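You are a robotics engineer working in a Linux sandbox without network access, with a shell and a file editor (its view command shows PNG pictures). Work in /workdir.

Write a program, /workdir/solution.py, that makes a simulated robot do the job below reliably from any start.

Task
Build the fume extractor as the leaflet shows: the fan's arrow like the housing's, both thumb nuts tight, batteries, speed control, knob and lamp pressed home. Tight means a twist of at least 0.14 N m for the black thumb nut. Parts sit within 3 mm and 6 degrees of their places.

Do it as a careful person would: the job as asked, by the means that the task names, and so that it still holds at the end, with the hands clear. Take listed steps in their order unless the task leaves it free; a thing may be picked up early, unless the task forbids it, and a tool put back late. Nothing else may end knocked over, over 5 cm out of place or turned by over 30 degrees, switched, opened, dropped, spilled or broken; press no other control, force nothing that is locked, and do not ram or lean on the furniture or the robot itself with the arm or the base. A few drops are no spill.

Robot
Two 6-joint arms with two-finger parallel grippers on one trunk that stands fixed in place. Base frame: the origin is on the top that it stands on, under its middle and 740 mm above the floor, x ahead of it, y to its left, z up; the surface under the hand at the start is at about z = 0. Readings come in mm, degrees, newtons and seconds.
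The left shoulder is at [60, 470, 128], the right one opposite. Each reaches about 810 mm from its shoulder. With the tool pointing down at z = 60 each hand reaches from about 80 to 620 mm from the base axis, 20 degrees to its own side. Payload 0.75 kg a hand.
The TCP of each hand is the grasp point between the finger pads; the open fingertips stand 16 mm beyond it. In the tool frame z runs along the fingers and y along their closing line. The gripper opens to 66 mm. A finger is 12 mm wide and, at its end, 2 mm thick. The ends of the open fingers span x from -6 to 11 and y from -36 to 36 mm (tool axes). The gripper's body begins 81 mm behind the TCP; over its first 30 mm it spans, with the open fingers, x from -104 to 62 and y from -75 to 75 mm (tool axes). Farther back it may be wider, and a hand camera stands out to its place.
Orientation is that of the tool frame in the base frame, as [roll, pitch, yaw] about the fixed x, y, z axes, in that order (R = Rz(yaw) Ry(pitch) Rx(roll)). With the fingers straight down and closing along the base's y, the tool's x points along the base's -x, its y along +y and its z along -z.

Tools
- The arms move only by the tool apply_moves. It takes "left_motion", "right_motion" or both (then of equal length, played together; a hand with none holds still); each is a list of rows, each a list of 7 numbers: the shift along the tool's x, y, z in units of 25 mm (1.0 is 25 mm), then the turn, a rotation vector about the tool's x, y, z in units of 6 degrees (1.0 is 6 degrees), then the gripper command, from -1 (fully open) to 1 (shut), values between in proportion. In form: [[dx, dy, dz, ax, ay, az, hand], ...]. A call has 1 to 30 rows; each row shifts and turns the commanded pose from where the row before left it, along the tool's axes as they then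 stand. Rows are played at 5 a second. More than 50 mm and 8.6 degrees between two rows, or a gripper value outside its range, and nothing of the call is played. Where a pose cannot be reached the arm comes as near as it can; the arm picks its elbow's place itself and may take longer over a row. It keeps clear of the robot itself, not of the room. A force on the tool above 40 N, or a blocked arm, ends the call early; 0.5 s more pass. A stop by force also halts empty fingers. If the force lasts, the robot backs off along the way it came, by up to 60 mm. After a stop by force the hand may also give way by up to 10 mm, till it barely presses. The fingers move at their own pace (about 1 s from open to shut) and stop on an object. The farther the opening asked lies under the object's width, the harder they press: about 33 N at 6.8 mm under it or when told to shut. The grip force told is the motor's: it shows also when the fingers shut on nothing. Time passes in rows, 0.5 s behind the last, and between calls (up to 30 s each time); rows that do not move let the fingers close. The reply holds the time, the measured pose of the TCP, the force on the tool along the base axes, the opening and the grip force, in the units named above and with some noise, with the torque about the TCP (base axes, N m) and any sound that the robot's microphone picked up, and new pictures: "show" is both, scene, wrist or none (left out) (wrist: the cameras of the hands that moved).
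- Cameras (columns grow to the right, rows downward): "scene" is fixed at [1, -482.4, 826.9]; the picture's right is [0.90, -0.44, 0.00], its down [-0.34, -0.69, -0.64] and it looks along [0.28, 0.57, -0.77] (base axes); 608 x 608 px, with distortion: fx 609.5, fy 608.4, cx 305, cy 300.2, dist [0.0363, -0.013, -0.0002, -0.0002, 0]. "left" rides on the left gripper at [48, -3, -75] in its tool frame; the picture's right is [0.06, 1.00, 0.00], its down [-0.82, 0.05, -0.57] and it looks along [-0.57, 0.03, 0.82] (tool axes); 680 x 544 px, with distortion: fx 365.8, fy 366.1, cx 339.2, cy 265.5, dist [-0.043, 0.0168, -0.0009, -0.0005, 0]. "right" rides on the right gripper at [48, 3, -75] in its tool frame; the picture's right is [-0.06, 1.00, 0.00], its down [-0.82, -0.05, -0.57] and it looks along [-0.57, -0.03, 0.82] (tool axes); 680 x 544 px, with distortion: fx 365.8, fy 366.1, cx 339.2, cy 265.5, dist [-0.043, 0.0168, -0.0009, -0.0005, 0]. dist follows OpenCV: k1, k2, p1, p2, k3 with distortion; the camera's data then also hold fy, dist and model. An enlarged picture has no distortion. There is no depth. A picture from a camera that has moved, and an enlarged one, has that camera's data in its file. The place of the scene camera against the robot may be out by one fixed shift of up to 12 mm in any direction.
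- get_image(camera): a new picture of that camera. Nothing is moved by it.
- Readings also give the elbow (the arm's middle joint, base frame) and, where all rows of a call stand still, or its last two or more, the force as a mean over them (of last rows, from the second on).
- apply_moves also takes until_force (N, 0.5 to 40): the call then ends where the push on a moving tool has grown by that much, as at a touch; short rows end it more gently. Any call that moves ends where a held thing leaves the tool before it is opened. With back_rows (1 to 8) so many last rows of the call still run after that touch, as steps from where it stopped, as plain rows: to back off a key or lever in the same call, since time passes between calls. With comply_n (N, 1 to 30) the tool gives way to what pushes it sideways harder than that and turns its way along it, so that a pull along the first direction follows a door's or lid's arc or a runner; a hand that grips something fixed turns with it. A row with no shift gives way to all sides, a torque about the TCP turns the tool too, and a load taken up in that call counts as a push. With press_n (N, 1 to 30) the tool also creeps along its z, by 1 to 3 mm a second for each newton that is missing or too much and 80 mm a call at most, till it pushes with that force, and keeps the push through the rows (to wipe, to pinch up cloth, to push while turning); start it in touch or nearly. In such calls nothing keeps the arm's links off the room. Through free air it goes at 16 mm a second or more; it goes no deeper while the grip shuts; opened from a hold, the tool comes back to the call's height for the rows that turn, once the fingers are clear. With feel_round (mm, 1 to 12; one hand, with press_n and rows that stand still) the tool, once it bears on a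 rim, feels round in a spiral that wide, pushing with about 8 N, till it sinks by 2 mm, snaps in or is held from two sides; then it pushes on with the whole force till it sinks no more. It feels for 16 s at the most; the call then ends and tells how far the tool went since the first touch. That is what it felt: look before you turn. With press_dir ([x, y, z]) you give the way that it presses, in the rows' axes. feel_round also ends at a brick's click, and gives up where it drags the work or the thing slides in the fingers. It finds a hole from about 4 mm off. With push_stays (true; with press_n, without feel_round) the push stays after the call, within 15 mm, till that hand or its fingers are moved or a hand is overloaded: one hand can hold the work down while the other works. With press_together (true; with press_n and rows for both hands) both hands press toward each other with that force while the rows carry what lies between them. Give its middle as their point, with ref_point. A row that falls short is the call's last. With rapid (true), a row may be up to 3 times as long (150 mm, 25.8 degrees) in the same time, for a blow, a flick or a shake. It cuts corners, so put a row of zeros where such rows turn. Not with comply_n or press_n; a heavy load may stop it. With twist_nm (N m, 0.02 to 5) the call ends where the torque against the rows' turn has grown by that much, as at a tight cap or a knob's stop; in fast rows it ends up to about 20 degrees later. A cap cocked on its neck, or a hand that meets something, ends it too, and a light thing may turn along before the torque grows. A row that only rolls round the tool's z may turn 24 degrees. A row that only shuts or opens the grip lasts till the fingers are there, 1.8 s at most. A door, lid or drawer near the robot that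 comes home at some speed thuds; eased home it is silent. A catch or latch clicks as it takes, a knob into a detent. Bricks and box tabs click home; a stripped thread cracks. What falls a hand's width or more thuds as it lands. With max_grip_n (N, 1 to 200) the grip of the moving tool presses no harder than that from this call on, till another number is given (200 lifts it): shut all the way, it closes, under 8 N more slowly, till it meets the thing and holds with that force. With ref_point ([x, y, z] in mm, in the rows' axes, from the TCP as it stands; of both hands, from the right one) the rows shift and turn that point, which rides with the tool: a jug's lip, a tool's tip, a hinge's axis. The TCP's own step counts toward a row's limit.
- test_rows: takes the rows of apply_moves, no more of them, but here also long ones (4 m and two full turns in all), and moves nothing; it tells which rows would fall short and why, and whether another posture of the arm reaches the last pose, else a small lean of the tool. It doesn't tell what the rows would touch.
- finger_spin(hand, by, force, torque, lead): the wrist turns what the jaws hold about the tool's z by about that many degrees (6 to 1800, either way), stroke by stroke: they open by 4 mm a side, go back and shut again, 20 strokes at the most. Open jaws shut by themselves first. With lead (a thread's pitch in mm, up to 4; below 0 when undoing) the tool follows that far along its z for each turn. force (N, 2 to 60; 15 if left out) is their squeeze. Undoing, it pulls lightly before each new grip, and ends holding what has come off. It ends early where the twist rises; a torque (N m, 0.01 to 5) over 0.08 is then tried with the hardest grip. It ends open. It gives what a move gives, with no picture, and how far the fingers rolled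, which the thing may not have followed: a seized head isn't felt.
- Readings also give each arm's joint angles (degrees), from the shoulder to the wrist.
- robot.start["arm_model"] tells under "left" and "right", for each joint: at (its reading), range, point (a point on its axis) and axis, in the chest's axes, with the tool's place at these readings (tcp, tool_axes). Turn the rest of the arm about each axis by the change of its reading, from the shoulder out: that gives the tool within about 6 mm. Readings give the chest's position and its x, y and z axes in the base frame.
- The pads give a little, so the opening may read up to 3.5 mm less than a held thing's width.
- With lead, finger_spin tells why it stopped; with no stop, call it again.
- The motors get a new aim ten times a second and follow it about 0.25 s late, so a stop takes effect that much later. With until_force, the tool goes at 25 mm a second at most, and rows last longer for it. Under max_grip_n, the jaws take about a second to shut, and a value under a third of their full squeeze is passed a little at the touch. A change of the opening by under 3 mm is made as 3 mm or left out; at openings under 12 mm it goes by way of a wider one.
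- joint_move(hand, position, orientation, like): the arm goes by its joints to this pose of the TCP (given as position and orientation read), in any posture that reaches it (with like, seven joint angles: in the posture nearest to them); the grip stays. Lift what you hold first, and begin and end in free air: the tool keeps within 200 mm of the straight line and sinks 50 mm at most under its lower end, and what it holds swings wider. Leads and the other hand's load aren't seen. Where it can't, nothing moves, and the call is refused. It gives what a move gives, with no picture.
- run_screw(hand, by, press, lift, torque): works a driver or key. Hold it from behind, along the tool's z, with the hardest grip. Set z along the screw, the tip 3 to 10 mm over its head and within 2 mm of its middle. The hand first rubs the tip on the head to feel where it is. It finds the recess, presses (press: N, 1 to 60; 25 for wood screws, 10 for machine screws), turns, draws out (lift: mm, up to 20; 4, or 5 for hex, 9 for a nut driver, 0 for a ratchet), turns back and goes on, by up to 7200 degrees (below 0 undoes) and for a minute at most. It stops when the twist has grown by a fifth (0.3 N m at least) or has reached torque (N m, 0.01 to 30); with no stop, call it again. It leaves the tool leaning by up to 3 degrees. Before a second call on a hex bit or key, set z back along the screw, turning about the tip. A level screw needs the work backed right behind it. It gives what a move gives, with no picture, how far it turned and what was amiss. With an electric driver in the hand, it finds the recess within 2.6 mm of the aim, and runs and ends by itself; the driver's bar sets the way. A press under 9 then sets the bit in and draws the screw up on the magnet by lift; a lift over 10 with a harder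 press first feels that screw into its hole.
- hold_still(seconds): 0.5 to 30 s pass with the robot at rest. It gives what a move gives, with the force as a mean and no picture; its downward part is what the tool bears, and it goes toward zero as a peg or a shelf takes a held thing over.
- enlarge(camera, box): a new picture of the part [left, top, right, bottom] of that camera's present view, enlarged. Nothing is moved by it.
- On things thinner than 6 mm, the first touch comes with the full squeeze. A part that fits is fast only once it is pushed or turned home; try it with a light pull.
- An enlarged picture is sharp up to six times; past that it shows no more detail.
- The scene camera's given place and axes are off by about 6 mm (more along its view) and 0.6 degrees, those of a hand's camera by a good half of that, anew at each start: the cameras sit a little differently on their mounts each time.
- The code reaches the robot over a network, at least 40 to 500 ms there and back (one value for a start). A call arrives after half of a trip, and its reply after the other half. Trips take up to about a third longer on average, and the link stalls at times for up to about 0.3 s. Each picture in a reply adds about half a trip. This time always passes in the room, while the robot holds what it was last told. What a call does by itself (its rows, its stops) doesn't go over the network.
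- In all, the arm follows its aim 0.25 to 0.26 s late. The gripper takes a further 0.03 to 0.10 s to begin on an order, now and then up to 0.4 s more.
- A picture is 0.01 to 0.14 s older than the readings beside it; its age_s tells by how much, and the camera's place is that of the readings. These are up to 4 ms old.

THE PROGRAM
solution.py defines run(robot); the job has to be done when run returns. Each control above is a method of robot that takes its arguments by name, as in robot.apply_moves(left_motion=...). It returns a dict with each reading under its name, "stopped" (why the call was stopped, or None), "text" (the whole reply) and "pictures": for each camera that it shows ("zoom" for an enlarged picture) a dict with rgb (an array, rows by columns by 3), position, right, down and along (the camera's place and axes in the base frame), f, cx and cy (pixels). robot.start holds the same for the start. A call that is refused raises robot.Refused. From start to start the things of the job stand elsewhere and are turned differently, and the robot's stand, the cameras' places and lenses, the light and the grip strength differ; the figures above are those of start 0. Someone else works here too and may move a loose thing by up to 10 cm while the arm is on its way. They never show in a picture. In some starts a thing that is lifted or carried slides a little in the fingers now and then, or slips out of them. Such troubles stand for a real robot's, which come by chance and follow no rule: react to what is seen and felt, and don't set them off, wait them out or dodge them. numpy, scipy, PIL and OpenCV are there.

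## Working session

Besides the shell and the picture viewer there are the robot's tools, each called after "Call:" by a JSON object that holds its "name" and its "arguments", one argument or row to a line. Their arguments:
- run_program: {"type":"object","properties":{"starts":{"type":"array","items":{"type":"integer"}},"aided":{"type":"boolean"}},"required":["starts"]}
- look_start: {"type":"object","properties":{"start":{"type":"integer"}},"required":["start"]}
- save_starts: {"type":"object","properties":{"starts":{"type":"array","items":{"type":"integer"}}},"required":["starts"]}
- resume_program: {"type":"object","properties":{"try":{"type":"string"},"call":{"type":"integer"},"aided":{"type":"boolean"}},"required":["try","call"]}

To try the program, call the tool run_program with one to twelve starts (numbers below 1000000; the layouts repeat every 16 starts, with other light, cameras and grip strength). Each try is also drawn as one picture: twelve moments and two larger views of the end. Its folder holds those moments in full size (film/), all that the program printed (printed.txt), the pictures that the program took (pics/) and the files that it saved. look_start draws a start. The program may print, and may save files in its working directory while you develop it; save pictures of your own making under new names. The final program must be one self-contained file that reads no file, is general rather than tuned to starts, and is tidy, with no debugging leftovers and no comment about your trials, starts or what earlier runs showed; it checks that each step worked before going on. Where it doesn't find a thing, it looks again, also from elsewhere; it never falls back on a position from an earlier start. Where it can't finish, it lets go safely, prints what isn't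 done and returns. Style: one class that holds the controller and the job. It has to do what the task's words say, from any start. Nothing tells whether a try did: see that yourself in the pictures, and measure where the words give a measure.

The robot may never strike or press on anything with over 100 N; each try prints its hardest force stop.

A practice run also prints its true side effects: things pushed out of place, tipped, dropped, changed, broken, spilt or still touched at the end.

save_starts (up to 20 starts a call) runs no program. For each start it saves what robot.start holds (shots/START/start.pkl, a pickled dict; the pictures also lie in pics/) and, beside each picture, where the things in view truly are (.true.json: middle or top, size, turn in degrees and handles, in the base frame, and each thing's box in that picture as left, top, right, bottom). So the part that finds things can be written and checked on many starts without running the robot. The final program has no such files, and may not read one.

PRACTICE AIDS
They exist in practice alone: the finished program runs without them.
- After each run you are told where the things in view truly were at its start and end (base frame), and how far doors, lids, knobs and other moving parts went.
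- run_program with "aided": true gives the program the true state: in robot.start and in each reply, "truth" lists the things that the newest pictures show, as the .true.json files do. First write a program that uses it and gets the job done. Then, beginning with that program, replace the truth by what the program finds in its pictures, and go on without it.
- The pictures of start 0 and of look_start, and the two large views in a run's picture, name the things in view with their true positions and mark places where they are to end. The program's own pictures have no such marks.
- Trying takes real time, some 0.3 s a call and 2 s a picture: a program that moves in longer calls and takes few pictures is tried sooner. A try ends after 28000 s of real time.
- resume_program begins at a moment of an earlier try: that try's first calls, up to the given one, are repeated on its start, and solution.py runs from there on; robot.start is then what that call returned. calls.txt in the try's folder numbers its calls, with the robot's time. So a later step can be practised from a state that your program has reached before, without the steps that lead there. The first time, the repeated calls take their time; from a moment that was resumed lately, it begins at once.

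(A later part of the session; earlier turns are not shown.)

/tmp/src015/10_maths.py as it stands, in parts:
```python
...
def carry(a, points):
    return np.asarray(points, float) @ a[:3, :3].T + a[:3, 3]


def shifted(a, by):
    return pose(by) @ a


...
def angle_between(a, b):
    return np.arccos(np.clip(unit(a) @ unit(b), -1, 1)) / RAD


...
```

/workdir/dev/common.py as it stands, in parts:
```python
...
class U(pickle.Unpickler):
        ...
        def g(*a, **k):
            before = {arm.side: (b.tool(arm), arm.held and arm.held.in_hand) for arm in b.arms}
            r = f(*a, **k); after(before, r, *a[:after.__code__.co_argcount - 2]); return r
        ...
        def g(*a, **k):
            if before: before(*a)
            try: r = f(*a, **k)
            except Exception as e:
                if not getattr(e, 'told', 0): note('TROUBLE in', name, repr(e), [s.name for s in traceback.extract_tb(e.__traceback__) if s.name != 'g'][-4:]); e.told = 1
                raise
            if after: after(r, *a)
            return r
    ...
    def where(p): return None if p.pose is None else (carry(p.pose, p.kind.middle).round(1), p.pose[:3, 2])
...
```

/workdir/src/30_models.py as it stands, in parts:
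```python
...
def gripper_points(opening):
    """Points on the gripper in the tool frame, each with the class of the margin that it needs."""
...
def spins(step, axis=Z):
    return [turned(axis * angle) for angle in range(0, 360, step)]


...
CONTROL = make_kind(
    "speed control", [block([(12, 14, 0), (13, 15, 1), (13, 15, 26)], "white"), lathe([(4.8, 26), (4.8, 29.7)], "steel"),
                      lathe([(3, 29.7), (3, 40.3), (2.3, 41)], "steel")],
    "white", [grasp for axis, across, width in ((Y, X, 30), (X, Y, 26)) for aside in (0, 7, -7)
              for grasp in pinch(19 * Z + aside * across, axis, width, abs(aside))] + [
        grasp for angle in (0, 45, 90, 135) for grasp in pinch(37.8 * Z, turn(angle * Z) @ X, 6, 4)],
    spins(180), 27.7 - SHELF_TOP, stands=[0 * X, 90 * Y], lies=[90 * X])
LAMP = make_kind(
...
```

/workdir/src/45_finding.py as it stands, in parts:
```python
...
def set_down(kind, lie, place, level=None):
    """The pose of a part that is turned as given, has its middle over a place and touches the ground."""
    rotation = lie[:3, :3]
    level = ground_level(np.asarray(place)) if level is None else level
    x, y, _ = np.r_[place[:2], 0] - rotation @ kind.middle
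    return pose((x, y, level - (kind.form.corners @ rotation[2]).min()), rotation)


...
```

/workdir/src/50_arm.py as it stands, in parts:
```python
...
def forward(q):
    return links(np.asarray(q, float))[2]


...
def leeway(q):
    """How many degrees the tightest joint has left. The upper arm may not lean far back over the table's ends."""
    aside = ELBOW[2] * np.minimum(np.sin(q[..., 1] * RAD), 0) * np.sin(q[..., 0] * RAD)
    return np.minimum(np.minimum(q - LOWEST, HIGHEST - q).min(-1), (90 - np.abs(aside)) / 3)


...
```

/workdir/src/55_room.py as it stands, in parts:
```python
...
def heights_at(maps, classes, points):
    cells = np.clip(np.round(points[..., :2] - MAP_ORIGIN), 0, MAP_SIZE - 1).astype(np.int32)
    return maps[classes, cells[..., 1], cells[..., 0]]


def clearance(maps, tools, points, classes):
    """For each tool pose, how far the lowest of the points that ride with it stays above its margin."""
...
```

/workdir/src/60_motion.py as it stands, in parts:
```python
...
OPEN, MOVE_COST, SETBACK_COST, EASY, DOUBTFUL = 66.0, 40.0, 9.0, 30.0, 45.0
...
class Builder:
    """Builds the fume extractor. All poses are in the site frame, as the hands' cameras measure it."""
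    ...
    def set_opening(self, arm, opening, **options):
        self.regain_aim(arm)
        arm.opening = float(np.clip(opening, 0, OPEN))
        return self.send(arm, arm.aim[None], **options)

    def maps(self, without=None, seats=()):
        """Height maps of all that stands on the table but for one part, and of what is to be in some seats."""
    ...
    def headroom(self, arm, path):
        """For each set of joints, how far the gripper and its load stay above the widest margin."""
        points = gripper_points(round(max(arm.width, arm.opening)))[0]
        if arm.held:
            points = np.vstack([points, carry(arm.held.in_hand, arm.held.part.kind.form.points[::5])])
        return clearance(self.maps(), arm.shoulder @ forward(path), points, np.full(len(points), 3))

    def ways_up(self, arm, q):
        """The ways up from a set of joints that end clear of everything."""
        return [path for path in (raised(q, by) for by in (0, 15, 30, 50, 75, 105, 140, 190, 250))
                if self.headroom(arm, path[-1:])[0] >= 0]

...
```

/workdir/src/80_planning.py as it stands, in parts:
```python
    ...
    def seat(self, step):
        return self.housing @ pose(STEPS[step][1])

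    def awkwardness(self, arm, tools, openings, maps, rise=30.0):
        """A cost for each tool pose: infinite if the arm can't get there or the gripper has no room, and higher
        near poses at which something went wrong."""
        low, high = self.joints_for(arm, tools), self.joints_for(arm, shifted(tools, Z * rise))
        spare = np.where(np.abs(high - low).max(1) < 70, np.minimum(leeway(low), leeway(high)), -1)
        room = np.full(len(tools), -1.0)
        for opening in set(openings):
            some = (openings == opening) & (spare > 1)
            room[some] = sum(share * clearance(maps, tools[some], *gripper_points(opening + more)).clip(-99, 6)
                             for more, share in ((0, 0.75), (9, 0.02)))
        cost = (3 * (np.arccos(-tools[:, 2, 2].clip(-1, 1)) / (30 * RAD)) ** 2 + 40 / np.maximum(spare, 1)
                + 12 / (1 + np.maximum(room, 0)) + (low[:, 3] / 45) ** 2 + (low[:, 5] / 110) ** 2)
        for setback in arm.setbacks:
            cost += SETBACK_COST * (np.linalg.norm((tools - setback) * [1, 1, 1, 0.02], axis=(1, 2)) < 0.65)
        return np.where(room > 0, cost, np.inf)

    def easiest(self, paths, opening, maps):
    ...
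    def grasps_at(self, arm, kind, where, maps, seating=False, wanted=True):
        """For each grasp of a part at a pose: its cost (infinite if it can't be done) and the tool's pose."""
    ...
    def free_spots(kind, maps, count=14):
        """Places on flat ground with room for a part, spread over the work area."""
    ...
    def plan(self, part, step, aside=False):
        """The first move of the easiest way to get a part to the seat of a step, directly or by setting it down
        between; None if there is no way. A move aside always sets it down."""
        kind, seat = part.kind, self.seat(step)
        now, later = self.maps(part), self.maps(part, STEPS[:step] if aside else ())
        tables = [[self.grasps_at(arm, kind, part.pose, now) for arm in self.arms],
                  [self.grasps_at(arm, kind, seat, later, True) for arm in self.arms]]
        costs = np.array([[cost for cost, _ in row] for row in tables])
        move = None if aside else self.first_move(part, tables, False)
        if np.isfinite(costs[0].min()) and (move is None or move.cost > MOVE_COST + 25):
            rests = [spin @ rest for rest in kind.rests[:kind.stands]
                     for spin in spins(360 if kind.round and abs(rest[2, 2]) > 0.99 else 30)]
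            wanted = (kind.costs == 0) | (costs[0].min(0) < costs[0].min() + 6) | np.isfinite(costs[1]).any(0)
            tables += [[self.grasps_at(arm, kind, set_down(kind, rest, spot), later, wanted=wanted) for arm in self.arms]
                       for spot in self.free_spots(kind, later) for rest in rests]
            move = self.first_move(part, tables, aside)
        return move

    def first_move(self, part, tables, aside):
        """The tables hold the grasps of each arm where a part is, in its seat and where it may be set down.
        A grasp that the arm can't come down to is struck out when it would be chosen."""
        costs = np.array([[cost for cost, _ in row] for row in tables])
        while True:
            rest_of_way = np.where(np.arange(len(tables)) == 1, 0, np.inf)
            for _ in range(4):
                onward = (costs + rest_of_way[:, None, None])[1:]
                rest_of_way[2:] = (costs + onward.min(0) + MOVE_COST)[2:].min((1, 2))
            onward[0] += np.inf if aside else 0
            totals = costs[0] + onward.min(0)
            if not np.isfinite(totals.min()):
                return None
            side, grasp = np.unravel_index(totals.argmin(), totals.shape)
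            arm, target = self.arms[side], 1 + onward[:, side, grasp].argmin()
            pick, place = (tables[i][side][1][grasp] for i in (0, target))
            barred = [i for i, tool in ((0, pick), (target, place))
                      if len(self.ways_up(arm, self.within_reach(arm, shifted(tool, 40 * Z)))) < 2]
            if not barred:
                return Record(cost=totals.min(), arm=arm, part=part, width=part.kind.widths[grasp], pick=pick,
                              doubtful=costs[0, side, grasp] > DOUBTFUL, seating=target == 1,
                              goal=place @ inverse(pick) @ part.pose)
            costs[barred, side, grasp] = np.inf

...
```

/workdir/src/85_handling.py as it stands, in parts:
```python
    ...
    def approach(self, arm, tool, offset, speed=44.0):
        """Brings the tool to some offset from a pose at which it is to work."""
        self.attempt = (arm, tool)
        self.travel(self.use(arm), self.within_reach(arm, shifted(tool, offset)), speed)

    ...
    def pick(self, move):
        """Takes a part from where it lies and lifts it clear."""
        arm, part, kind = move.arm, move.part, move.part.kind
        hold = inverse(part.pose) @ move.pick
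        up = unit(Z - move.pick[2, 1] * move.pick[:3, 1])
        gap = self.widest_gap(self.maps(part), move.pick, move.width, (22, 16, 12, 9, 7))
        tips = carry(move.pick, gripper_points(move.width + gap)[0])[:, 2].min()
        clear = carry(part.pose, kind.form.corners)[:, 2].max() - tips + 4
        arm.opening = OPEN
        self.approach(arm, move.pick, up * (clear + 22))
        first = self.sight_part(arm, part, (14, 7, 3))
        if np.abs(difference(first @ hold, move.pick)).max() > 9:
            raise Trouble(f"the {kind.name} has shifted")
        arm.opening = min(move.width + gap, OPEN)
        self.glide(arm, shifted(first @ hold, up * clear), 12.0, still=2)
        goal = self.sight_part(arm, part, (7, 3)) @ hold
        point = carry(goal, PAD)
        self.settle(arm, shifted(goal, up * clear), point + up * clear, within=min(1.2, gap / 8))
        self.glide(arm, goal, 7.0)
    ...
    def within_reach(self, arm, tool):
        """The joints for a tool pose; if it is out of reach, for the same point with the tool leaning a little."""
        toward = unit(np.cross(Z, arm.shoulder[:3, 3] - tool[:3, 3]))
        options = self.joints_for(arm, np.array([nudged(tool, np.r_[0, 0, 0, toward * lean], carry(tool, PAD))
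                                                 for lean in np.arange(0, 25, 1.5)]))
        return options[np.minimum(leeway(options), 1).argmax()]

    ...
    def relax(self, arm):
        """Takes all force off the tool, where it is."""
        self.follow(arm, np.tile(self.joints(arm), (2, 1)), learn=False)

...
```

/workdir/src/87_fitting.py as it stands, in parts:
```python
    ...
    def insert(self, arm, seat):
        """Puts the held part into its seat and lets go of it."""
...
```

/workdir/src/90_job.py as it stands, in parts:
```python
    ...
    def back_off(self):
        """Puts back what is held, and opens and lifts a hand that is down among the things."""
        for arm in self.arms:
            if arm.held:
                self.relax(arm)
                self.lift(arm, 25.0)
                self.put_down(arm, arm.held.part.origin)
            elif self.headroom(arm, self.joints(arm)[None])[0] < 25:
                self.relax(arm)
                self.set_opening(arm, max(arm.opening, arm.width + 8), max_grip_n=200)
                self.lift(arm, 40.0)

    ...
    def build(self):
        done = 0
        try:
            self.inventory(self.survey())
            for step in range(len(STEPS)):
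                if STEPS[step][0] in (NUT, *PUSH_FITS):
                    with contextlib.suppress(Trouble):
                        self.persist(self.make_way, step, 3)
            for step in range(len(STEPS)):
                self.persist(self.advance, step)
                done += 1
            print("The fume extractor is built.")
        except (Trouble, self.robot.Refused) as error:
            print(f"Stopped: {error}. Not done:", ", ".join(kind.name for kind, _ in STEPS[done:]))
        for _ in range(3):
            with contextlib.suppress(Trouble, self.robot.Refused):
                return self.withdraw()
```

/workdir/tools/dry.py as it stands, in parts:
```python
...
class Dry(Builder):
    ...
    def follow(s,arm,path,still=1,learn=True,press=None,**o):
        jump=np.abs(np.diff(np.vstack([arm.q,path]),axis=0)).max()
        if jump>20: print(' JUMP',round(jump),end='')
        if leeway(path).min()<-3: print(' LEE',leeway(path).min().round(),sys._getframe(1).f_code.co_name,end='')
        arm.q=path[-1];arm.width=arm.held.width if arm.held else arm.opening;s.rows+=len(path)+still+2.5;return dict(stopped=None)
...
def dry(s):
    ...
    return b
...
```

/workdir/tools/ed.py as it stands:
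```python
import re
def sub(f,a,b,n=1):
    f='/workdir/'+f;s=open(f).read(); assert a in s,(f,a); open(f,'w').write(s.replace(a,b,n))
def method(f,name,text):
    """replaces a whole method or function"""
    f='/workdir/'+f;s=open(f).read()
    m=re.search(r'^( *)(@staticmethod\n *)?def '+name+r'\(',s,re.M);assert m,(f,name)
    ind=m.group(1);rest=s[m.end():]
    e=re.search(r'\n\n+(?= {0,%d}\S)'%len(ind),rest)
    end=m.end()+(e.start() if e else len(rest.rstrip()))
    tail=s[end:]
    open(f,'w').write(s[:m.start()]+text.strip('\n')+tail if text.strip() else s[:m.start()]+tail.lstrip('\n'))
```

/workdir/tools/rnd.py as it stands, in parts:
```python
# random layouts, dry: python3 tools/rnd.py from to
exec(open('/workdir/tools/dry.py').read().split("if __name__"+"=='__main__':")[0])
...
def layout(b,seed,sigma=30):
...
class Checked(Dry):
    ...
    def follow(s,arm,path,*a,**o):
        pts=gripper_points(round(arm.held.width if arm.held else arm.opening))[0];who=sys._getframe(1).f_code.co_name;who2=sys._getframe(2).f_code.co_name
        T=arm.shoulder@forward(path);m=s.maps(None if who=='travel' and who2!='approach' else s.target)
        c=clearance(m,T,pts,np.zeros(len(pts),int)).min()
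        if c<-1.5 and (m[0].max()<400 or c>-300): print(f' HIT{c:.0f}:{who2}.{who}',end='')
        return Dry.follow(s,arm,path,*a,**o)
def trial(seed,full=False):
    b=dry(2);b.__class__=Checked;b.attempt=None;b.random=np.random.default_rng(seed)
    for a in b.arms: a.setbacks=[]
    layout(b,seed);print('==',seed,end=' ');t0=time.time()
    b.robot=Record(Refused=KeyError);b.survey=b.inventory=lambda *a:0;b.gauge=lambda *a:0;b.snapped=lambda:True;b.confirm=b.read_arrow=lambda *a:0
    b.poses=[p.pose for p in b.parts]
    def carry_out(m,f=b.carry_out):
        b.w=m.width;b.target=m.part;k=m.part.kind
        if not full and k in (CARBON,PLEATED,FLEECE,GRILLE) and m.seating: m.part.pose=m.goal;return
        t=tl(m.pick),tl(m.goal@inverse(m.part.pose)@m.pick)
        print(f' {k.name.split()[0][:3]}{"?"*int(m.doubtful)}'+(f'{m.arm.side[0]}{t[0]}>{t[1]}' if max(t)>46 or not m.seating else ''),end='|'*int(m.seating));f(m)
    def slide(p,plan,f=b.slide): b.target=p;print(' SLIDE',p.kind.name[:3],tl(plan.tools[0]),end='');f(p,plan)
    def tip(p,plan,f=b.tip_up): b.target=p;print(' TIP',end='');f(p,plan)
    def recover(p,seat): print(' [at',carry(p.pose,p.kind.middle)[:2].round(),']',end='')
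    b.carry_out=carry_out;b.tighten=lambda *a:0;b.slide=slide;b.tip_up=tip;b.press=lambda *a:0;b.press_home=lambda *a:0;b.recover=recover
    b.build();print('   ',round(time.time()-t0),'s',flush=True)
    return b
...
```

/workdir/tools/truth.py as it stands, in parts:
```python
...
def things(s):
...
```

```bash
cd /workdir && export OMP_NUM_THREADS=1 OPENBLAS_NUM_THREADS=1; python3 - <<'E'
import re
s=open('tools/rnd.py').read()
s=s.replace("print(f' HIT{c:.0f}:{who2}.{who}',end='')","""
            W=np.array([carry(t,pts) for t in T]);d=W[...,2]-heights_at(m,0,W);i,j=np.unravel_index(d.argmin(),d.shape)
            print(f' HIT{c:.0f}:{sys._getframe(3).f_code.co_name}.{who2}.{who} {i}/{len(T)} pt{pts[j].round()} at{W[i,j].round()}',end='')""")
open('tools/rnd.py','w').write(s)
E
(python3 tools/rnd.py 5 6 > /tmp/r0 2>&1;python3 tools/rnd.py 8 24 >> /tmp/r0 2>&1 )& python3 tools/rnd.py 24 41 > /tmp/r1 2>&1; wait; cat /tmp/r0 /tmp/r1 | tr -d '\n' | sed 's/The fume extractor is built\.//g; s/==/\n/g; s/ fan| lid| thu| thu|/ ../g; s/\. */ /g'
```

```text
 5    batr37>52 bat| batr45>45 HIT-11:pick approach travel 9/10 pt[-18 51 -25 ] at[ 50 -59 102 ] bat| sper4>4 sper48>42| lam| kno|    26 s
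 8  SLIDE fan 9 TIP   batr38>52 bat| batl38>52| sper48>42| LEE -4 0 follow lam| kno|    18 s
 9  TIP fanl38>48 fanl42>48   batr38>52 bat| batl8>8 batl37>53| sper48>42| lamr8>8 HIT-4:pick approach travel 4/5 pt[ 16 -48 -16 ] at[  89 -410 86 ] lam| knor30>60|    31 s
 10    batr38>52 bat| batr0>0 bat| sper0>0 sper48>42| lamr34>52| knor30>60|    23 s
 11  fanl22>22   batr30>60 bat| batl0>0 batl38>52| sper0>0 sper48>42| lam| kno|    24 s
 12  fanl30>30 LEE -3 0 follow   batr0>0 batr38>52 bat| batl0>0 batl37>53| sper4>4 sper48>42| lamr8>8 lam| kno|    31 s
 13  SLIDE fan 0 TIP fanr41>49   batr37>52 bat| batr0>0 bat| sper48>42| HIT-288:bring approach travel 7/38 pt[  25 37 -205 ] at[-367 -86 413 ] lam| kno|    22 s
 14  SLIDE fan 9 TIP fanl38>52 fanl45>45   batr38>52 bat| batl23>23 batl38>53| sper45>45 spe| lamr22>64| kno|    25 s
 15    batr37>52 bat| batr0>0 bat| spel48>42| lamr26>60| knor15>3 kno|    23 s
 16    batr37>53 bat| batr38>52 bat| sper48>42| lamr37>49| kno|    21 s
 17    batl30>60 bat| batl0>0 batl37>52| sper38>52 spe| lamr34>34 lam| kno|    27 s
 18    batr30>60 bat| batl0>0 bat| sper48>42| LEE -4 0 follow LEE -3 0 follow lamr22>64| kno|    22 s
 19  SLIDE fan 0 TIP fanl34>56 fanr45>45   batr38>52 bat| batr0>0 batl38>52| spel48>42| lamr38>48| kno|    25 s
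 20    batr38>52 bat| batr45>45 bat| sper0>0 sper48>42| lamr0>0 lam| knol33>57|    27 s
 21    batl0>0 batl38>53 bat| batr0>0 batl38>53| sper48>42| lamr23>63| kno|    30 s
 22    batr38>52 bat| batl0>0 batl37>52| sper4>4 sper48>42| lam| kno|    26 s
 23    batr0>0 batr45>45 bat| batl0>0 batl38>52| sper48>42| lam| kno|    26 s
 24  fanl22>22   batl0>0 batl38>53 bat| batr0>0 batl38>52| sper48>42| lamr15>0 lam| kno|    33 s
 25    batr45>45 bat| batr30>60 bat| sper4>4 sper48>42| lam| kno|    26 s
 26    batr30>60 bat| batr38>52 bat| SLIDE spe 9 SLIDE spe 9 SLIDE spe 9 SLIDE spe 27 SLIDE spe 27 SLIDE spe 27 SLIDE spe 27 SLIDE spe 18 SLIDE spe 0 SLIDE spe 0 SLIDE spe 9 SLIDE spe 9 SLIDE spe 18 SLIDE spe 18 SLIDE spe 18 SLIDE spe 18 SLIDE spe 27 SLIDE spe 27 SLIDE spe 0 SLIDE spe 0 SLIDE spe 0 SLIDE spe 0 SLIDE spe 9 SLIDE spe 0 SLIDE spe 0 SLIDE spe 0 SLIDE spe 0 SLIDE spe 0 SLIDE spe 0 SLIDE spe 0Stopped: the speed control could not be fitted Not done: speed control, lamp, knob    83 s
 27    batr45>45 bat| batr38>52 bat| spel48>42| lamr23>63| kno|    22 s
 28    batr38>52 bat| batr0>0 bat| sper48>42| lamr30>56| knor34>56|    21 s
 29    batr0>0 batr38>52 bat| batr0>0 batl38>52| sper4>4 sper48>42| lam| kno|    26 s
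 30    batr38>52 HIT-16:pick approach travel 7/8 pt[ 17 -51 -25 ] at[ 49 -59 97 ] bat| batl30>60| sper0>0 sper48>42| lamr23>63| kno|    19 s
 31  fanl22>22   batl0>0 batl38>52 bat| batr0>0 batl38>52| sper0>0 sper48>42| lam| knor33>57|    29 s
 32  SLIDE fan 0 TIP   batr0>0 batr38>52 bat| batr0>0 batl38>53| sper0>0 sper48>42| lamr4>4 lam| kno|    32 s
 33    batl0>0 batl38>53 bat| batr0>0 bat| sper0>0 sper48>42| lamr33>52| kno|    29 s
 34  fanl12>12   batr38>52 bat| batr38>52 bat| sper11>11 sper48>42| lamr23>63| kno|    25 s
 35  SLIDE fan 18 TIP fanl45>45   batr38>52 bat| batr0>0 batl38>52| sper48>42| lamr16>16 lam| kno|    26 s
 36  SLIDE lam 0   batr37>52 bat| batr0>0 batl38>52| SLIDE spe 9 sper45>45 spe| lamr30>56| knor30>60|    29 s
 37  SLIDE fan 0 TIP   batr38>52 bat| batr38>52 bat| sper48>42| lamr38>48| kno|    25 s
 38    batr45>45 bat| batr0>0 batl38>52| sper3>3 sper48>42| lamr22>64| kno|    23 s
 39    batr38>52 bat| batl0>0 batl37>52| sper0>0 sper48>42| lamr0>0 lam| kno|    26 s
 40    batr37>52 bat| batl30>60| sper0>0 sper48>42| lam| kno|    20 s
```

```bash
cd /workdir && export OMP_NUM_THREADS=1 OPENBLAS_NUM_THREADS=1; cat > /tmp/o.py <<'E'
exec(open('/workdir/tools/rnd.py').read().split("if __name__"+"=='__main__':")[0])
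for seed in (26,36):
    b=dry(2);layout(b,seed)
    for i in range(11): b.parts[i].pose=b.seat(i);b.parts[i].fitted=True
    p=b.parts[11];print(p.pose,carry(p.pose,CONTROL.middle))
    now=b.maps(p)
    for arm in b.arms:
        c,t=b.grasps_at(arm,CONTROL,p.pose,now);print(arm.side,np.isfinite(c).sum(),c.min())
        c2,t=b.grasps_at(arm,CONTROL,b.seat(11),now,True);print(' seat',np.isfinite(c2).sum(),c2.min(),set(CONTROL.widths[np.isfinite(c2)]))
        print(' pick widths',set(CONTROL.widths[np.isfinite(c)]))
    print(np.array(b.free_spots(CONTROL,now)).T)
    m=b.plan(p,11);print(m and (m.cost,m.doubtful))
E
python3 /tmp/o.py
```

```text
[[   0.26    0.     -0.96 -210.86]
 [  -0.96    0.     -0.26  -68.  ]
 [   0.      1.      0.     15.  ]
 [   0.      0.      0.      1.  ]] [-230.63  -73.4    15.  ]
left 50 4.488014209768786
 seat 46 8.387868958399746 {np.int64(30), np.int64(6)}
 pick widths {np.int64(26)}
right 50 3.8542766911432995
 seat 50 8.391975745409646 {np.int64(30), np.int64(6)}
 pick widths {np.int64(26)}
[[-210. -240. -215. -300. -260.   75. -210.  -65. -205. -270. -300.   55. -205. -245.]
 [   0.   65.  -70.  105. -125.  125.  130. -155. -170.  170. -185.  195.  200. -230.]]
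None
[[   0.32   -0.      0.95 -125.85]
 [   0.95    0.     -0.32 -309.47]
 [   0.      1.      0.     23.  ]
 [   0.      0.      0.      1.  ]] [-106.43 -316.06   23.  ]
left 0 inf
 seat 46 8.387868958399746 {np.int64(30), np.int64(6)}
 pick widths set()
right 146 4.664049630092114
 seat 50 8.391975745409646 {np.int64(30), np.int64(6)}
 pick widths {np.int64(26), np.int64(6)}
[[-215. -215. -255. -260.   75. -205. -300.  -65. -205. -300. -250.   55. -245. -300.]
 [  20.  -70.   80. -125.  125.  130.  135. -155. -170. -185.  185.  195. -230.  235.]]
None
```

```bash
cd /workdir && export OMP_NUM_THREADS=1 OPENBLAS_NUM_THREADS=1; cat > /tmp/o.py <<'E'
exec(open('/workdir/tools/rnd.py').read().split("if __name__"+"=='__main__':")[0])
for seed in (26,):
    b=dry(2);layout(b,seed)
    for i in range(11): b.parts[i].pose=b.seat(i);b.parts[i].fitted=True
    p=b.parts[11];now=b.maps(p);K=CONTROL
    def show(name,c): 
        f=np.flatnonzero(np.isfinite(c));print(name,sorted({(int(K.widths[i]),int(K.costs[i]),round(angle_between(K.tools[i][:3,2],-Z))) for i in f}))
    show('pick',b.grasps_at(b.arms[1],K,p.pose,now)[0])
    show('stand',np.min([b.grasps_at(b.arms[1],K,set_down(K,s,np.array([-210.,130])),now)[0] for s in spins(30)],0))
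    show('all',np.where(K.widths==26,0,np.inf))
E
python3 /tmp/o.py
```

```text
pick [(26, 0, 90), (26, 0, 97), (26, 0, 105), (26, 0, 113), (26, 0, 120), (26, 0, 128), (26, 0, 135), (26, 7, 90), (26, 7, 97), (26, 7, 105), (26, 7, 113), (26, 7, 120), (26, 7, 128), (26, 7, 135), (26, 7, 142)]
stand [(6, 4, 15), (6, 4, 18), (6, 4, 19), (6, 4, 22), (6, 4, 23), (6, 4, 26), (6, 4, 27), (6, 4, 30), (6, 4, 33), (6, 4, 34), (6, 4, 38), (6, 4, 41), (6, 4, 42), (6, 4, 45), (6, 4, 48), (6, 4, 49), (6, 4, 52), (6, 4, 60), (26, 0, 15), (26, 0, 22), (26, 0, 23), (26, 0, 30), (26, 0, 38), (26, 0, 45), (26, 7, 15), (26, 7, 22), (26, 7, 23), (26, 7, 30), (26, 7, 38), (26, 7, 45), (30, 0, 11), (30, 0, 12), (30, 0, 15), (30, 0, 18), (30, 0, 19), (30, 0, 22), (30, 0, 23), (30, 0, 26), (30, 0, 27), (30, 0, 30), (30, 0, 33), (30, 0, 34), (30, 0, 38), (30, 0, 41), (30, 0, 45), (30, 7, 11), (30, 7, 12), (30, 7, 15), (30, 7, 18), (30, 7, 19), (30, 7, 22), (30, 7, 23), (30, 7, 26), (30, 7, 27), (30, 7, 30), (30, 7, 33), (30, 7, 34), (30, 7, 38), (30, 7, 41), (30, 7, 42), (30, 7, 45), (30, 7, 48)]
all [(26, 0, 0), (26, 0, 7), (26, 0, 8), (26, 0, 15), (26, 0, 22), (26, 0, 23), (26, 0, 30), (26, 0, 38), (26, 0, 45), (26, 0, 52), (26, 0, 60), (26, 0, 68), (26, 0, 75), (26, 0, 82), (26, 0, 90), (26, 0, 97), (26, 0, 98), (26, 0, 105), (26, 0, 112), (26, 0, 113), (26, 0, 120), (26, 0, 128), (26, 0, 135), (26, 0, 142), (26, 0, 150), (26, 0, 158), (26, 0, 165), (26, 0, 172), (26, 0, 180), (26, 7, 0), (26, 7, 7), (26, 7, 8), (26, 7, 15), (26, 7, 22), (26, 7, 23), (26, 7, 30), (26, 7, 38), (26, 7, 45), (26, 7, 52), (26, 7, 60), (26, 7, 68), (26, 7, 75), (26, 7, 82), (26, 7, 90), (26, 7, 97), (26, 7, 98), (26, 7, 105), (26, 7, 112), (26, 7, 113), (26, 7, 120), (26, 7, 128), (26, 7, 135), (26, 7, 142), (26, 7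, 150), (26, 7, 158), (26, 7, 165), (26, 7, 172), (26, 7, 180)]
```

```bash
cd /workdir && export OMP_NUM_THREADS=1 OPENBLAS_NUM_THREADS=1; cat > /tmp/e.py <<'E'
import sys;sys.path.insert(0,'/workdir/tools')
from ed import *
sub('src/30_models.py','stands=[0 * X, 90 * Y], lies=[90 * X])','stands=[0 * X, 90 * Y, 90 * X])')
sub('src/85_handling.py','''        arm.opening = OPEN
        self.approach(arm, move.pick, up * (clear + 22))
''','''        offsets = np.outer(clear + np.arange(22, 80, 8), up)
        room = clearance(self.maps(), np.array([shifted(move.pick, by) for by in offsets]), *gripper_points(OPEN))
        arm.opening = OPEN
        self.approach(arm, move.pick, offsets[np.minimum(room, 2).argmax()])
''')
E
python3 /tmp/e.py; sed -i 's/c<-1.5 and (m\[0\].max()<400 or c>-300)/-200<c<-1.5/; s/def trial(seed,full=False)/def trial(seed,full=False,sigma=30)/; s/layout(b,seed);print/layout(b,seed,sigma if seed<100 else 55);print/' tools/rnd.py; sed -i 's/leeway(path).min()<-3/leeway(path).min()<-4.5/' tools/dry.py
cat > tools/rsum.sh <<'E'
cat "$@" | tr -d '\n' | sed 's/The fume extractor is built\.//g; s/==/\n/g' | sed -E 's/ [a-z]{3}([lr][0-9]+>[0-9]+)?\|//g; s/ [a-z]{3}[lr][0-9]+>[0-9]+/ +/g; s/ +[0-9]+ s$//' | tr '\n' ';'
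E
(for s in 5 9 26 30 36; do python3 tools/rnd.py $s $((s+1)); done > /tmp/r0 2>&1;python3 tools/rnd.py 100 114 >> /tmp/r0 2>&1 )& python3 tools/rnd.py 114 133 > /tmp/r1 2>&1; wait; sh tools/rsum.sh /tmp/r0 /tmp/r1
```

```text
; 5  + + +; 9  TIP + + + + +; 26  + + + +; 30  + +; 36  SLIDE lam 0 + + + +; 100  + + +; 101  + + + +; 102  + + +; 103  SLIDE fan 0 TIP + + +; 104  SLIDE lam 0 + +; 105  + + + +; 106  + + + + +; 107  SLIDE fan 18 TIP + + +lamp: there is no free way for the arm HIT-3:persist.back_off.relax 0/2 pt[ -7. -41.   0.] at[-94.  19.  85.]; 108  + + +; 109  SLIDE fan 0 TIP + +; 110  + + +; 111  + +; 112  + +; 113  + +; 114  + + +; 115  + + +lamp: there is no free way for the arm HIT-3:persist.back_off.relax 0/2 pt[ -7. -41.   0.] at[-94.  19.  85.]lamp: there is no free way for the armlamp: there is no free way for the arm SLIDE lam 9; 116  + +; 117  + + +; 118  + + + +; 119  + +; 120  + + + +; 121  + + + + +; 122  + + +; 123  + + +; 124  SLIDE fan 0 TIP + + + +; 125  + + +; 126  + + +; 127  SLIDE fan 0 TIP + + + +; 128  + + +; 129  SLIDE fan 0 TIP + + + +; 130  + +; 131  SLIDE fan 18 TIP + + + + + +; 132  SLIDE fan 9 TIP + + +
```

```bash
cd /workdir && export OMP_NUM_THREADS=1 OPENBLAS_NUM_THREADS=1; cat > /tmp/o.py <<'E'
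exec(open('/workdir/tools/rnd.py').read().split("if __name__"+"=='__main__':")[0])
def route(s,arm,a,g):
    try: return Builder.route(s,arm,a,g)
    except Trouble:
        print('\nNOWAY',arm.side,a,g,leeway(g),'\n pick',s.attempt[1][:3].T.ravel(),len(s.ways_up(arm,a)),len(s.ways_up(arm,g)),s.headroom(arm,g[None]),(arm.shoulder@forward(g))[:3,3],[p[-1] for p in s.ways_up(arm,g)]);raise
Checked.route=route
trial(int(sys.argv[1]))
E
python3 /tmp/o.py 107 > /tmp/r0 & python3 /tmp/o.py 115 > /tmp/r1; wait; cat /tmp/r0 /tmp/r1
```

```text
== 107  SLIDE fan 18 TIP fanl48>42 fan| lid| thu| thu| batr38>52 bat| batr0>0 bat| sper48>42| lam|
NOWAY right [ 84.74  29.36  84.25 -45.04  68.47 -78.13] [ 84.98 -16.71 161.8  -73.8   56.55 154.07] 1.3503922510048862 
 pick [  -0.75    0.11   -0.66    0.15    0.99    0.      0.65   -0.1    -0.75  -92.95 -341.43   28.34] 7 0 [-120.7] [ -95.42 -343.53   69.72] []
lamp: there is no free way for the arm
 HIT-3:persist.back_off.relax 0/2 pt[ -7. -41.   0.] at[-94.  19.  85.] lamr23>63| kno|The fume extractor is built.
    29 s
== 115  fan| lid| thu| thu| batr38>52 bat| batr0>0 batl38>52| sper7>7 sper48>42| lamr29>57|
NOWAY right [ 84.74  29.36  84.25 -45.04  68.47 -78.13] [  36.35  -29.64  164.76   70.21   35.05 -120.49] 0.2402726510978539 
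 pick [   0.1    -0.86   -0.49   -0.99   -0.12   -0.     -0.06    0.49   -0.87 -167.61 -284.93   19.71] 7 0 [-89.94] [-169.05 -287.8    62.33] []
lamp: there is no free way for the arm
 HIT-3:persist.back_off.relax 0/2 pt[ -7. -41.   0.] at[-94.  19.  85.] lamr29>57|
NOWAY right [ 84.73  26.58  80.78 -43.51  72.95 -82.75] [  36.35  -29.64  164.76   70.21   35.05 -120.49] 0.2402726510978539 
 pick [   0.1    -0.86   -0.49   -0.99   -0.12   -0.     -0.06    0.49   -0.87 -167.61 -284.93   19.71] 9 0 [-89.94] [-169.05 -287.8    62.33] []
lamp: there is no free way for the arm
 lamr29>57|
NOWAY right [ 84.72  24.6   76.13 -42.33  77.8  -87.42] [  36.35  -29.64  164.76   70.21   35.05 -120.49] 0.2402726510978539 
 pick [   0.1    -0.86   -0.49   -0.99   -0.12   -0.     -0.06    0.49   -0.87 -167.61 -284.93   19.71] 9 0 [-89.94] [-169.05 -287.8    62.33] []
lamp: there is no free way for the arm
 SLIDE lam 9 lamr23>63| kno|The fume extractor is built.
    33 s
```

```bash
cd /workdir && export OMP_NUM_THREADS=1 OPENBLAS_NUM_THREADS=1; cat > /tmp/e.py <<'E'
import sys;sys.path.insert(0,'/workdir/tools')
from ed import *
sub('src/60_motion.py','points = gripper_points(round(max(arm.width, arm.opening)))[0]','points = gripper_points(arm.held.width if arm.held else OPEN)[0]')
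sub('src/90_job.py','''                self.relax(arm)
                self.set_opening(arm, max(arm.opening, arm.width + 8), max_grip_n=200)
''','''                arm.opening = min(arm.opening, arm.width)
                self.relax(arm)
                self.set_opening(arm, arm.width + 8, max_grip_n=200)
''')
E
python3 /tmp/e.py; (for s in 107 115; do python3 tools/rnd.py $s $((s+1)); done > /tmp/r0 2>&1;python3 tools/rnd.py 133 150 >> /tmp/r0 2>&1 )& python3 tools/rnd.py 150 169 > /tmp/r1 2>&1; wait; sh tools/rsum.sh /tmp/r0 /tmp/r1
```

```text
; 107  SLIDE fan 18 TIP + + +lamp: there is no free way for the arm; 115  + + +lamp: there is no free way for the armlamp: there is no free way for the armlamp: there is no free way for the arm SLIDE lam 9; 133  + + +; 134  SLIDE fan 0 TIP + + + +; 135  SLIDE fan 0 TIP + + + + + +; 136  + + + +; 137  + + +; 138  SLIDE fan 0 TIP + + + + +; 139  + +; 140  SLIDE fan 0 TIP + + + + + +; 141  + + +; 142  SLIDE fan 0 TIP + + + + + + +; 143  +; 144  + + + + +; 145  + +; 146  + + + + +; 147  + + + +; 148  + + +; 149  SLIDE fan 18 TIP + + +; 150  + + + +; 151  + +; 152  + +; 153  + +; 154  + + + +; 155  SLIDE fan 0 TIP + + + +; 156  + + +; 157  + + +; 158  SLIDE bat 9 + + + +; 159  + + + +; 160  + +; 161  + + +; 162  SLIDE fan 0 TIP + + + +; 163  SLIDE fan 0 TIP + + + +; 164  + +; 165  +; 166  + +; 167  + + +; 168  SLIDE fan 0 TIP + + + + + +
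```

```bash
cd /workdir && . tools/seg.sh; type seg | head; seg 018_start16 0 60 200 | grep -v " look " | head -40
```

```text
seg is a function
seg () 
{ 
    awk -v a=$2 -v b=$3 '{n=substr($1,2)+0} n>=a&&n<=b' runs/$1/notes.txt | grep -v "CHECKPOINT\|TEXT stopped" | sed 's/  */ /g;s/array//g' | cut -c1-${4:-150}
}
[0 0s] start /workdir/runs/018_start16
[35 92s] at hint fan
[35 92s] at hint fleece filter
[35 92s] at hint pleated filter
[35 92s] at hint carbon filter
[35 92s] at hint grille
[40 121s] EXAMINE lamp True (([-113.3, -319.1, 16.9]), ([-0.97, -0.25, 0.05]))
[44 132s] EXAMINE knob True (([ 16.9, -117.3, 16. ]), ([-0., 0., 1.]))
[48 150s] EXAMINE grille False (([228.9, -75.8, 2. ]), ([0.05, 1. , 0. ]))
[52 160s] EXAMINE grille False (([219.4, -37.4, 2. ]), ([0.11, 0.99, 0. ]))
[56 169s] EXAMINE grille False (([226.3, 94.3, 2. ]), ([0.09, 1. , 0. ]))
```

```bash
cd /workdir && export OMP_NUM_THREADS=1 OPENBLAS_NUM_THREADS=1; cat > /tmp/e.py <<'E'
import sys;sys.path.insert(0,'/workdir/tools')
from ed import *
f='src/80_planning.py'
sub(f,'''            barred = [i for i, tool in ((0, pick), (target, place))
                      if len(self.ways_up(arm, self.within_reach(arm, shifted(tool, 40 * Z)))) < 2]
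''','''            barred = [i for i, tool in ((0, pick), (target, place)) for height in (30, 55)
                      if len(self.ways_up(arm, self.within_reach(arm, shifted(tool, height * Z)))) < 2]
''')
sub(f,'''        costs = np.array([[cost for cost, _ in row] for row in tables])
        while True:
''','''        costs = np.array([[cost for cost, _ in row] for row in tables])
        costs[0] += 3 * MOVE_COST * (costs[0] > DOUBTFUL)
        while True:
''')
sub(f,'''        for setback in arm.setbacks:
            cost += SETBACK_COST * (np.linalg.norm((tools - setback) * [1, 1, 1, 0.02], axis=(1, 2)) < 0.65)
        return np.where(room > 0, cost, np.inf)
''','''        setbacks = sum(np.linalg.norm((tools - setback) * [1, 1, 1, 0.02], axis=(1, 2)) < 0.65 for setback in arm.setbacks)
        return np.where(room > 0, cost + SETBACK_COST * setbacks ** 2, np.inf)
''')
E
python3 /tmp/e.py; (python3 tools/rnd.py 107 108 > /tmp/r0 2>&1 )& python3 tools/rnd.py 115 116 > /tmp/r1 2>&1; wait; sh tools/rsum.sh /tmp/r0 /tmp/r1; echo; . tools/seg.sh;  seg 018_start16 56 70 200 | grep -v " look " | head -20;  seg 018_start16 195 312 150 | grep -v " look " | head -30; sed -n 88,272p src/45_finding.py
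```

```text
; 107  SLIDE fan 18 TIP + + +; 115  + + + +
[56 169s] EXAMINE grille False (([226.3, 94.3, 2. ]), ([0.09, 1. , 0. ]))
[61 184s] EXAMINE thumb nut True (([-143.3, -44.3, 7.7]), ([-0.38, 0. , 0.93]))
[61 184s] have fan (([-55.3, 152. , 51.6]), ([ 0., -0., 1.]))
[61 184s] have fleece filter (([-55. , 309.9, 58.7]), ([-0., 0., 1.]))
[61 184s] have pleated filter (([-55. , 261.9, 58.5]), ([-0., 0., 1.]))
[61 184s] have carbon filter (([-55.2, 210.4, 58.4]), ([-0., -0., 1.]))
[61 184s] have grille (([-55.2, 355.3, 58.8]), ([ 0. , -0.01, 1. ]))
[61 184s] have grille None
[61 184s] have lid (([ 85.7, 254.8, 30. ]), ([-0., 0., 1.]))
[61 184s] have thumb nut (([-143.3, -44.3, 7.7]), ([-0.38, 0. , 0.93]))
[61 184s] have thumb nut (([ -41.1, -323.2, 14.1]), ([-0., 0., 1.]))
[61 184s] have battery (([ 53.9, 128.9, 18. ]), ([ 1. , -0.02, -0. ]))
[61 184s] have battery (([-105.8, -264.1, 18. ]), ([-0.31, -0.95, 0. ]))
[61 184s] have speed control (([-180.8, -171.3, 13. ]), ([-0.35, -0.94, 0. ]))
[61 184s] have lamp (([-113.3, -319.1, 16.9]), ([-0.97, -0.25, 0.05]))
[61 184s] have knob (([ 16.9, -117.3, 16. ]), ([-0., 0., 1.]))
[63 193s] PLAN fan left w 25 tilt 7 -> 7 seat cost 9
[66 203s] part fan [-55.97 152.29 50.92] axis [ 0.04 -0. 1. ]
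[68 207s] part fan [-55.79 152.19 51.03] axis [ 0.03 -0. 1. ]
[68 207s] settle from [-0.22 0.63 -1.14 0.64 0.4 0.04] to [-0.22 0.63 -1.14 0.64 0.4 0.04]
[195 455s] GAUGE grille -1.2 q0.88 [-0.05 -0.68 -1.24 -0.35 -0.29 0.13]
[195 455s] RECOVER grille None
[203 482s] EXAMINE grille False (([224.3, 84.9, 2. ]), ([ 0.06, 1. , -0. ]))
[208 502s] EXAMINE grille False (([ 230.1, -203.4, 2. ]), ([ 0.29, 0.96, -0. ]))
[212 512s] EXAMINE grille False (([229. , -19.5, 2. ]), ([1. , 0.08, 0. ]))
[221 550s] EXAMINE grille False (([198. , -88.5, 0.6]), ([-0.49, -0.86, 0.17]))
[225 562s] EXAMINE grille False (([219.4, 111.2, 2. ]), ([-1. , 0.02, -0. ]))
[230 580s] EXAMINE grille False (([ 213.5, -217.9, 2. ]), ([-0.73, 0.68, -0. ]))
[236 609s] EXAMINE grille False (([219.4, 111.2, 2. ]), ([-1. , 0.02, -0. ]))
[240 621s] EXAMINE grille False (([ 60.8, -418.9, 49.3]), ([ 0. , -0.49, 0.87]))
[244 632s] EXAMINE grille False (([216.5, -63.7, 2. ]), ([-0.06, -1. , -0. ]))
[259 685s] EXAMINE grille False (([219.5, 111.2, 2. ]), ([-1. , 0.02, -0. ]))
[264 698s] EXAMINE grille False (([215.9, -73.2, 2. ]), ([0.05, 1. , 0. ]))
[269 713s] EXAMINE grille False (([ 67.3, -428.8, 47. ]), ([-0., 0., 1.]))
[276 740s] EXAMINE grille False (([219.5, 111.2, 2. ]), ([-1. , 0.02, -0. ]))
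[280 750s] EXAMINE grille False (([216. , -72.9, 2. ]), ([0.05, 1. , 0. ]))
[284 760s] EXAMINE grille False (([ 67.3, -428.8, 47. ]), ([-0., 0., 1.]))
[301 818s] EXAMINE grille False (([189.4, 110.8, 47. ]), ([-0., -0., 1.]))
[307 838s] EXAMINE grille False (([ 216., -200., 2.]), ([ 1. , -0.06, 0. ]))
[312 852s] EXAMINE grille True (([ 59.9, 354.9, 59. ]), ([0., 0., 1.]))
[312 852s] FOUND grille (([ 59.9, 354.9, 59. ]), ([0., 0., 1.]))
[312 852s] PLAN grille left w 22 tilt 15 -> 15 seat cost 10

def likely_places(views, kind, others, floor):
    """Places at which the views agree that something new of a kind's tone lies, each with its share of the votes.
    Floor gives the height at which it would lie for each point of the search grid, or NaN where it can't be."""
    places = np.dstack([SEARCH_GRID, floor + kind.size / 2]).reshape(-1, 3)
    votes, voters = np.zeros(len(places)), np.full(len(places), 0.25)
    for view in views:
        novel = tone_masks(view)[TONE[kind.tone]] & view.novel
        sums = cv2.integral(cv2.morphologyEx(novel.astype(np.uint8), cv2.MORPH_OPEN, np.ones((2, 2), np.uint8)))
        seen = unhidden(view, places, others, 3)
        rays = places[seen] - view.at[:3, 3]
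        pixels, scale = project(view, places[seen]), view.focal[0] / (rays @ view.at[:3, 2])
        inner, outer = (filled(sums, pixels, half * scale) for half in (0.55 * kind.size, 1.3 * kind.radius + 6))
        excess = np.maximum(inner - 1.5 * outer, 0)
        weights = np.minimum(1, (300 / np.linalg.norm(rays, axis=1)) ** 3)
        votes[seen] += weights * excess / (excess + 0.08)
        voters[seen] += weights
    share = cv2.GaussianBlur((votes / voters).reshape(floor.shape), (0, 0), kind.size / 20)
    peaks = np.flatnonzero((share == ndimage.maximum_filter(share, 1 + 2 * int(kind.size / 7))) & (share > 0.12)
                           & np.isfinite(floor))
    return sorted(zip(places[peaks], share.ravel()[peaks]), key=lambda item: -item[1])


def guesses(view, kind, place, level, keep):
    """The resting poses near a place in which a part would best explain a view."""
    eye = view.at[:3, 3]
    reach = int((8 + 0.6 * kind.radius) * view.focal[0] / np.linalg.norm(place - eye))
    gains = np.where(tone_masks(view), view.novel, -1.0).astype(np.float32)
    border = ((0, 0), (reach, reach), (reach, reach))
    gains, slopes = np.pad(gains, border), np.pad(slope_maps(view) - 0.2, border)
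    ranked = []
    for lie in kind.lies:
        where = set_down(kind, lie, place, level)
        pixels = project(view, carry(where, kind.form.corners))
        grid = np.stack(np.meshgrid(*np.linspace(pixels.min(0), pixels.max(0), 14).T), -1).reshape(-1, 2)
        tones = cast([(kind.form, where)], eye, rays_through(view, grid))[1]
        hit = (tones >= 0) & in_picture(view, grid)
        edges = trace(view, kind.form, where, (), 60)
        cell = np.ptp(pixels, axis=0).prod() / 13 ** 2
        total = (slid(gains, tones[hit], grid[hit], np.full(hit.sum(), np.sqrt(cell / max(hit.sum(), 1))), reach)
                 + slid(slopes, directions(edges.normals), edges.pixels,
                        edges.weights * np.sqrt(cell * hit.sum()) * 2 / max(edges.weights.sum(), 1e-6), reach))
        middle = carry(where, kind.middle)
        ray = rays_through(view, project(view, middle) + np.unravel_index(total.argmax(), total.shape)[::-1] - reach)
        ranked.append((total.max(), shifted(where, eye + ray * (middle[2] - eye[2]) / ray[2] - middle)))
    chosen = []
    for _, where in sorted(ranked, key=lambda item: -item[0]):
        if len(chosen) < keep and not any(alike(kind, where, other, 25) for other in chosen):
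            chosen.append(where)
    return chosen


def nearest_twin(kind, where, other, twins=None):
    """Of the poses that put a part's body where it is, the one that is turned most like another."""
    options = where @ (kind.twins if twins is None else twins)
    return options[(options[:, :3, :3] * other[:3, :3]).sum((1, 2)).argmax()]


def alike(kind, a, b, degrees):
    return np.linalg.norm(difference(nearest_twin(kind, a, b, kind.lookalikes), b)[3:]) < degrees


def agreement(view, form, where, others):
    """How well a view's colours agree with a shape at a pose, and the share of the shape that is in sight."""
    corners = carry(where, form.corners)
    if ((corners - view.at[:3, 3]) @ view.at[:3, 2]).min() < 5:
        return 0.0, 0.0
    pixels = project(view, corners)
    grid = np.stack(np.meshgrid(*np.linspace(pixels.min(0), pixels.max(0), 56).T), -1).reshape(-1, 2)
    rays = rays_through(view, grid)
    reach, tones, _ = cast([(form, where)], view.at[:3, 3], rays)
    hit = np.isfinite(reach)
    seen = hit & in_picture(view, grid)
    seen[seen] = cast([*others, *view.blockers], view.at[:3, 3], rays[seen])[0] > reach[seen] - 2
    if not seen.any():
        return 0.0, 0.0
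    u, v = np.round(grid[seen]).astype(int).T
    counts = np.bincount(tones[seen], minlength=len(TONES))
    hits = np.bincount(tones[seen], tone_masks(view)[tones[seen], v, u], len(TONES))
    return (hits / np.sqrt(np.maximum(counts, 1))).sum() / np.sqrt(counts).sum(), seen.sum() / hit.sum()


def judged(views, kind, where, others, spread, reaches=(6, 3)):
    """A part's pose fitted to views, with two figures from 0 to 1 for how well they bear it out: quality for a
    part that is sought, and belief, which allows for shade and reflections, for one that is expected there."""
    result = fit(views, kind.form, where, spread, others, reaches=reaches, limit=250)
    colours, shares = np.array([agreement(view, kind.form, result.pose, others) for view in views]).T
    colour, outline = colours @ shares / max(shares.sum(), 1e-6), result.score * min(1.0, 2.5 * shares.max())
    result.quality, result.belief = outline * colour ** 2, outline * min(1.0, 0.25 + 1.25 * colour)
    return result


def levelled(kind, where):
    """The pose of a part that lies about so, if it lies flat on the board or the table."""
    up = where[2, :3]
    ups = np.array([rest[2, :3] @ twin[:3, :3] for rest in kind.rests[:kind.flat_rests] for twin in kind.twins])
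    best = ups[(ups @ up).argmax()]
    if kind.round:
        best = np.r_[unit(up[:2] + 1e-9) * np.linalg.norm(best[:2]), best[2]]
    return set_down(kind, pose(rotation=swing(where[:3, :3] @ best, Z) @ where[:3, :3]), carry(where, kind.middle))


def locate(views, kind, where, others, reaches=(6, 3)):
    """Fits a loose part: flat on the ground, unless the views clearly say otherwise."""
    free = judged(views, kind, where, others, [5, 5, 2.5, 8, 8, 10], reaches)
    flat = judged(views, kind, levelled(kind, free.pose), others, [3, 3, 0.05, 0.05, 0.05, 5], reaches[-2:])
    corners = carry(flat.pose, kind.form.corners)
    on_rim = abs(inside_board(corners[:, 0], corners[:, 1]).clip(-6, 6).mean()) < 5.9
    return flat if flat.quality > free.quality - (0.03 if on_rim else 0.2) else free


def views_of(views, kind, place, others, count):
    """The views that show a part at a place best: from nearby, and with little in front of it."""
    around = place + np.vstack([circle(0.7 * kind.radius, 0.3 * kind.size, count=8), [0, 0, 0.3 * kind.size]])
    worth = np.array([unhidden(view, around, others, 3).mean() ** 3 / np.linalg.norm(place - view.at[:3, 3])
                      for view in views])
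    return [views[i] for i in np.argsort(-worth)[:count] if worth[i] > 0.15 * worth.max()]


def search(views, kind, others, floor, count=1):
    """The best places at which the views show parts of a kind that are not among the known bodies."""
    found = []

    def weigh(where):
        near = views_of(views, kind, carry(where, kind.middle), others, 3)
        return locate(near, kind, where, others, (5 + kind.radius / 8, 5, 3)) if near else Record(quality=0.0)

    for view in views:
        view.novel = ~explained(view, others)
    for place, share in likely_places(views, kind, others, floor)[:count + 4]:
        if sum(result.quality > 0.45 for result in found) >= count:
            break
        tries = [weigh(where) for view in views_of(views, kind, place, others, 2)
                 for where in guesses(view, kind, place, place[2] - kind.size / 2, 2)]
        for result in sorted((result for result in tries if result.quality > 0.1), key=lambda r: -r.quality)[:1]:
            strayed = np.linalg.norm((carry(result.pose, kind.middle) - place)[:2]) > kind.radius + 5
            result.quality *= min(1.0, share / 0.4) * (0.6 if strayed else 1.0)
            found.append(result)
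        found.sort(key=lambda result: -result.quality)
        middles = [carry(result.pose, kind.middle) for result in found]
        found = [result for i, result in enumerate(found)
                 if all(np.linalg.norm(middles[i] - middle) > 0.7 * kind.size for middle in middles[:i])]
    return found


def arrow_turn(views, kind, where, others):
    """Of the poses that put a part's body where it is, the one whose yellow marks the views show, and by how
    many square mm of yellow it beats the next."""
    options = where @ kind.lookalikes
    scores = np.zeros(len(options))
    for view in views:
        pixels = project(view, carry(where, kind.form.corners))
        low, high = pixels.min(0).clip(0, view.size - 1), pixels.max(0).clip(0, view.size - 1)
        grid = np.stack(np.meshgrid(*np.linspace(low, high, 110).T), -1).reshape(-1, 2)
        rays = rays_through(view, grid)
        reach = cast([(kind.form, where)], view.at[:3, 3], rays)[0]
        seen = reach < cast([*others, *view.blockers], view.at[:3, 3], rays)[0]
        u, v = np.round(grid[seen]).astype(int).T
        areas = np.prod((high - low) / 110 / view.focal) * reach[seen] ** 2
        worth = np.where(tone_masks(view)[TONE["yellow"], v, u], 1.0, -0.7) * areas
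        scores += [worth @ (cast([(kind.form, o)], view.at[:3, 3], rays[seen])[1] == TONE["yellow"]) for o in options]
    return options[scores.argmax()], scores.max() - np.sort(scores)[-2]


def rough_site(view):
    """The site's pose in the base frame, from where the scene picture shows the green board."""
    cell = 5.0
    xs, ys = np.arange(-300, 1000, cell), np.arange(-800, 800, cell)
    pixels = project(view, np.stack([*np.meshgrid(xs, ys), np.full((len(ys), len(xs)), BOARD.top)], -1))
    u, v = np.moveaxis(np.round(pixels).clip(0, view.size - 1).astype(int), -1, 0)
    masks = tone_masks(view)
    seen = (1.0 * masks[TONE["board"], v, u] - masks[TONE["table"], v, u]) * in_picture(view, pixels)
    span = np.arange(-460, 461, cell)
    grid = np.stack(np.meshgrid(span, span), -1)
    best = (-np.inf, None)
    for yaw in np.arange(-45, 46, 1.5):
        x, y = np.moveaxis(grid @ turn(yaw * Z)[:2, :2], -1, 0)
        pattern = np.where(inside_board(x, y) > 0, 1.0, -1.0 * (inside_board(x, y) > -40))
        match = cv2.matchTemplate(seen.astype(np.float32), pattern.astype(np.float32), cv2.TM_CCORR)
        _, value, _, (column, row) = cv2.minMaxLoc(match)
        if value > best[0]:
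            best = (value, pose((xs[column] + 460, ys[row] + 460, 0), turn(yaw * Z)))
    return best[1]
```

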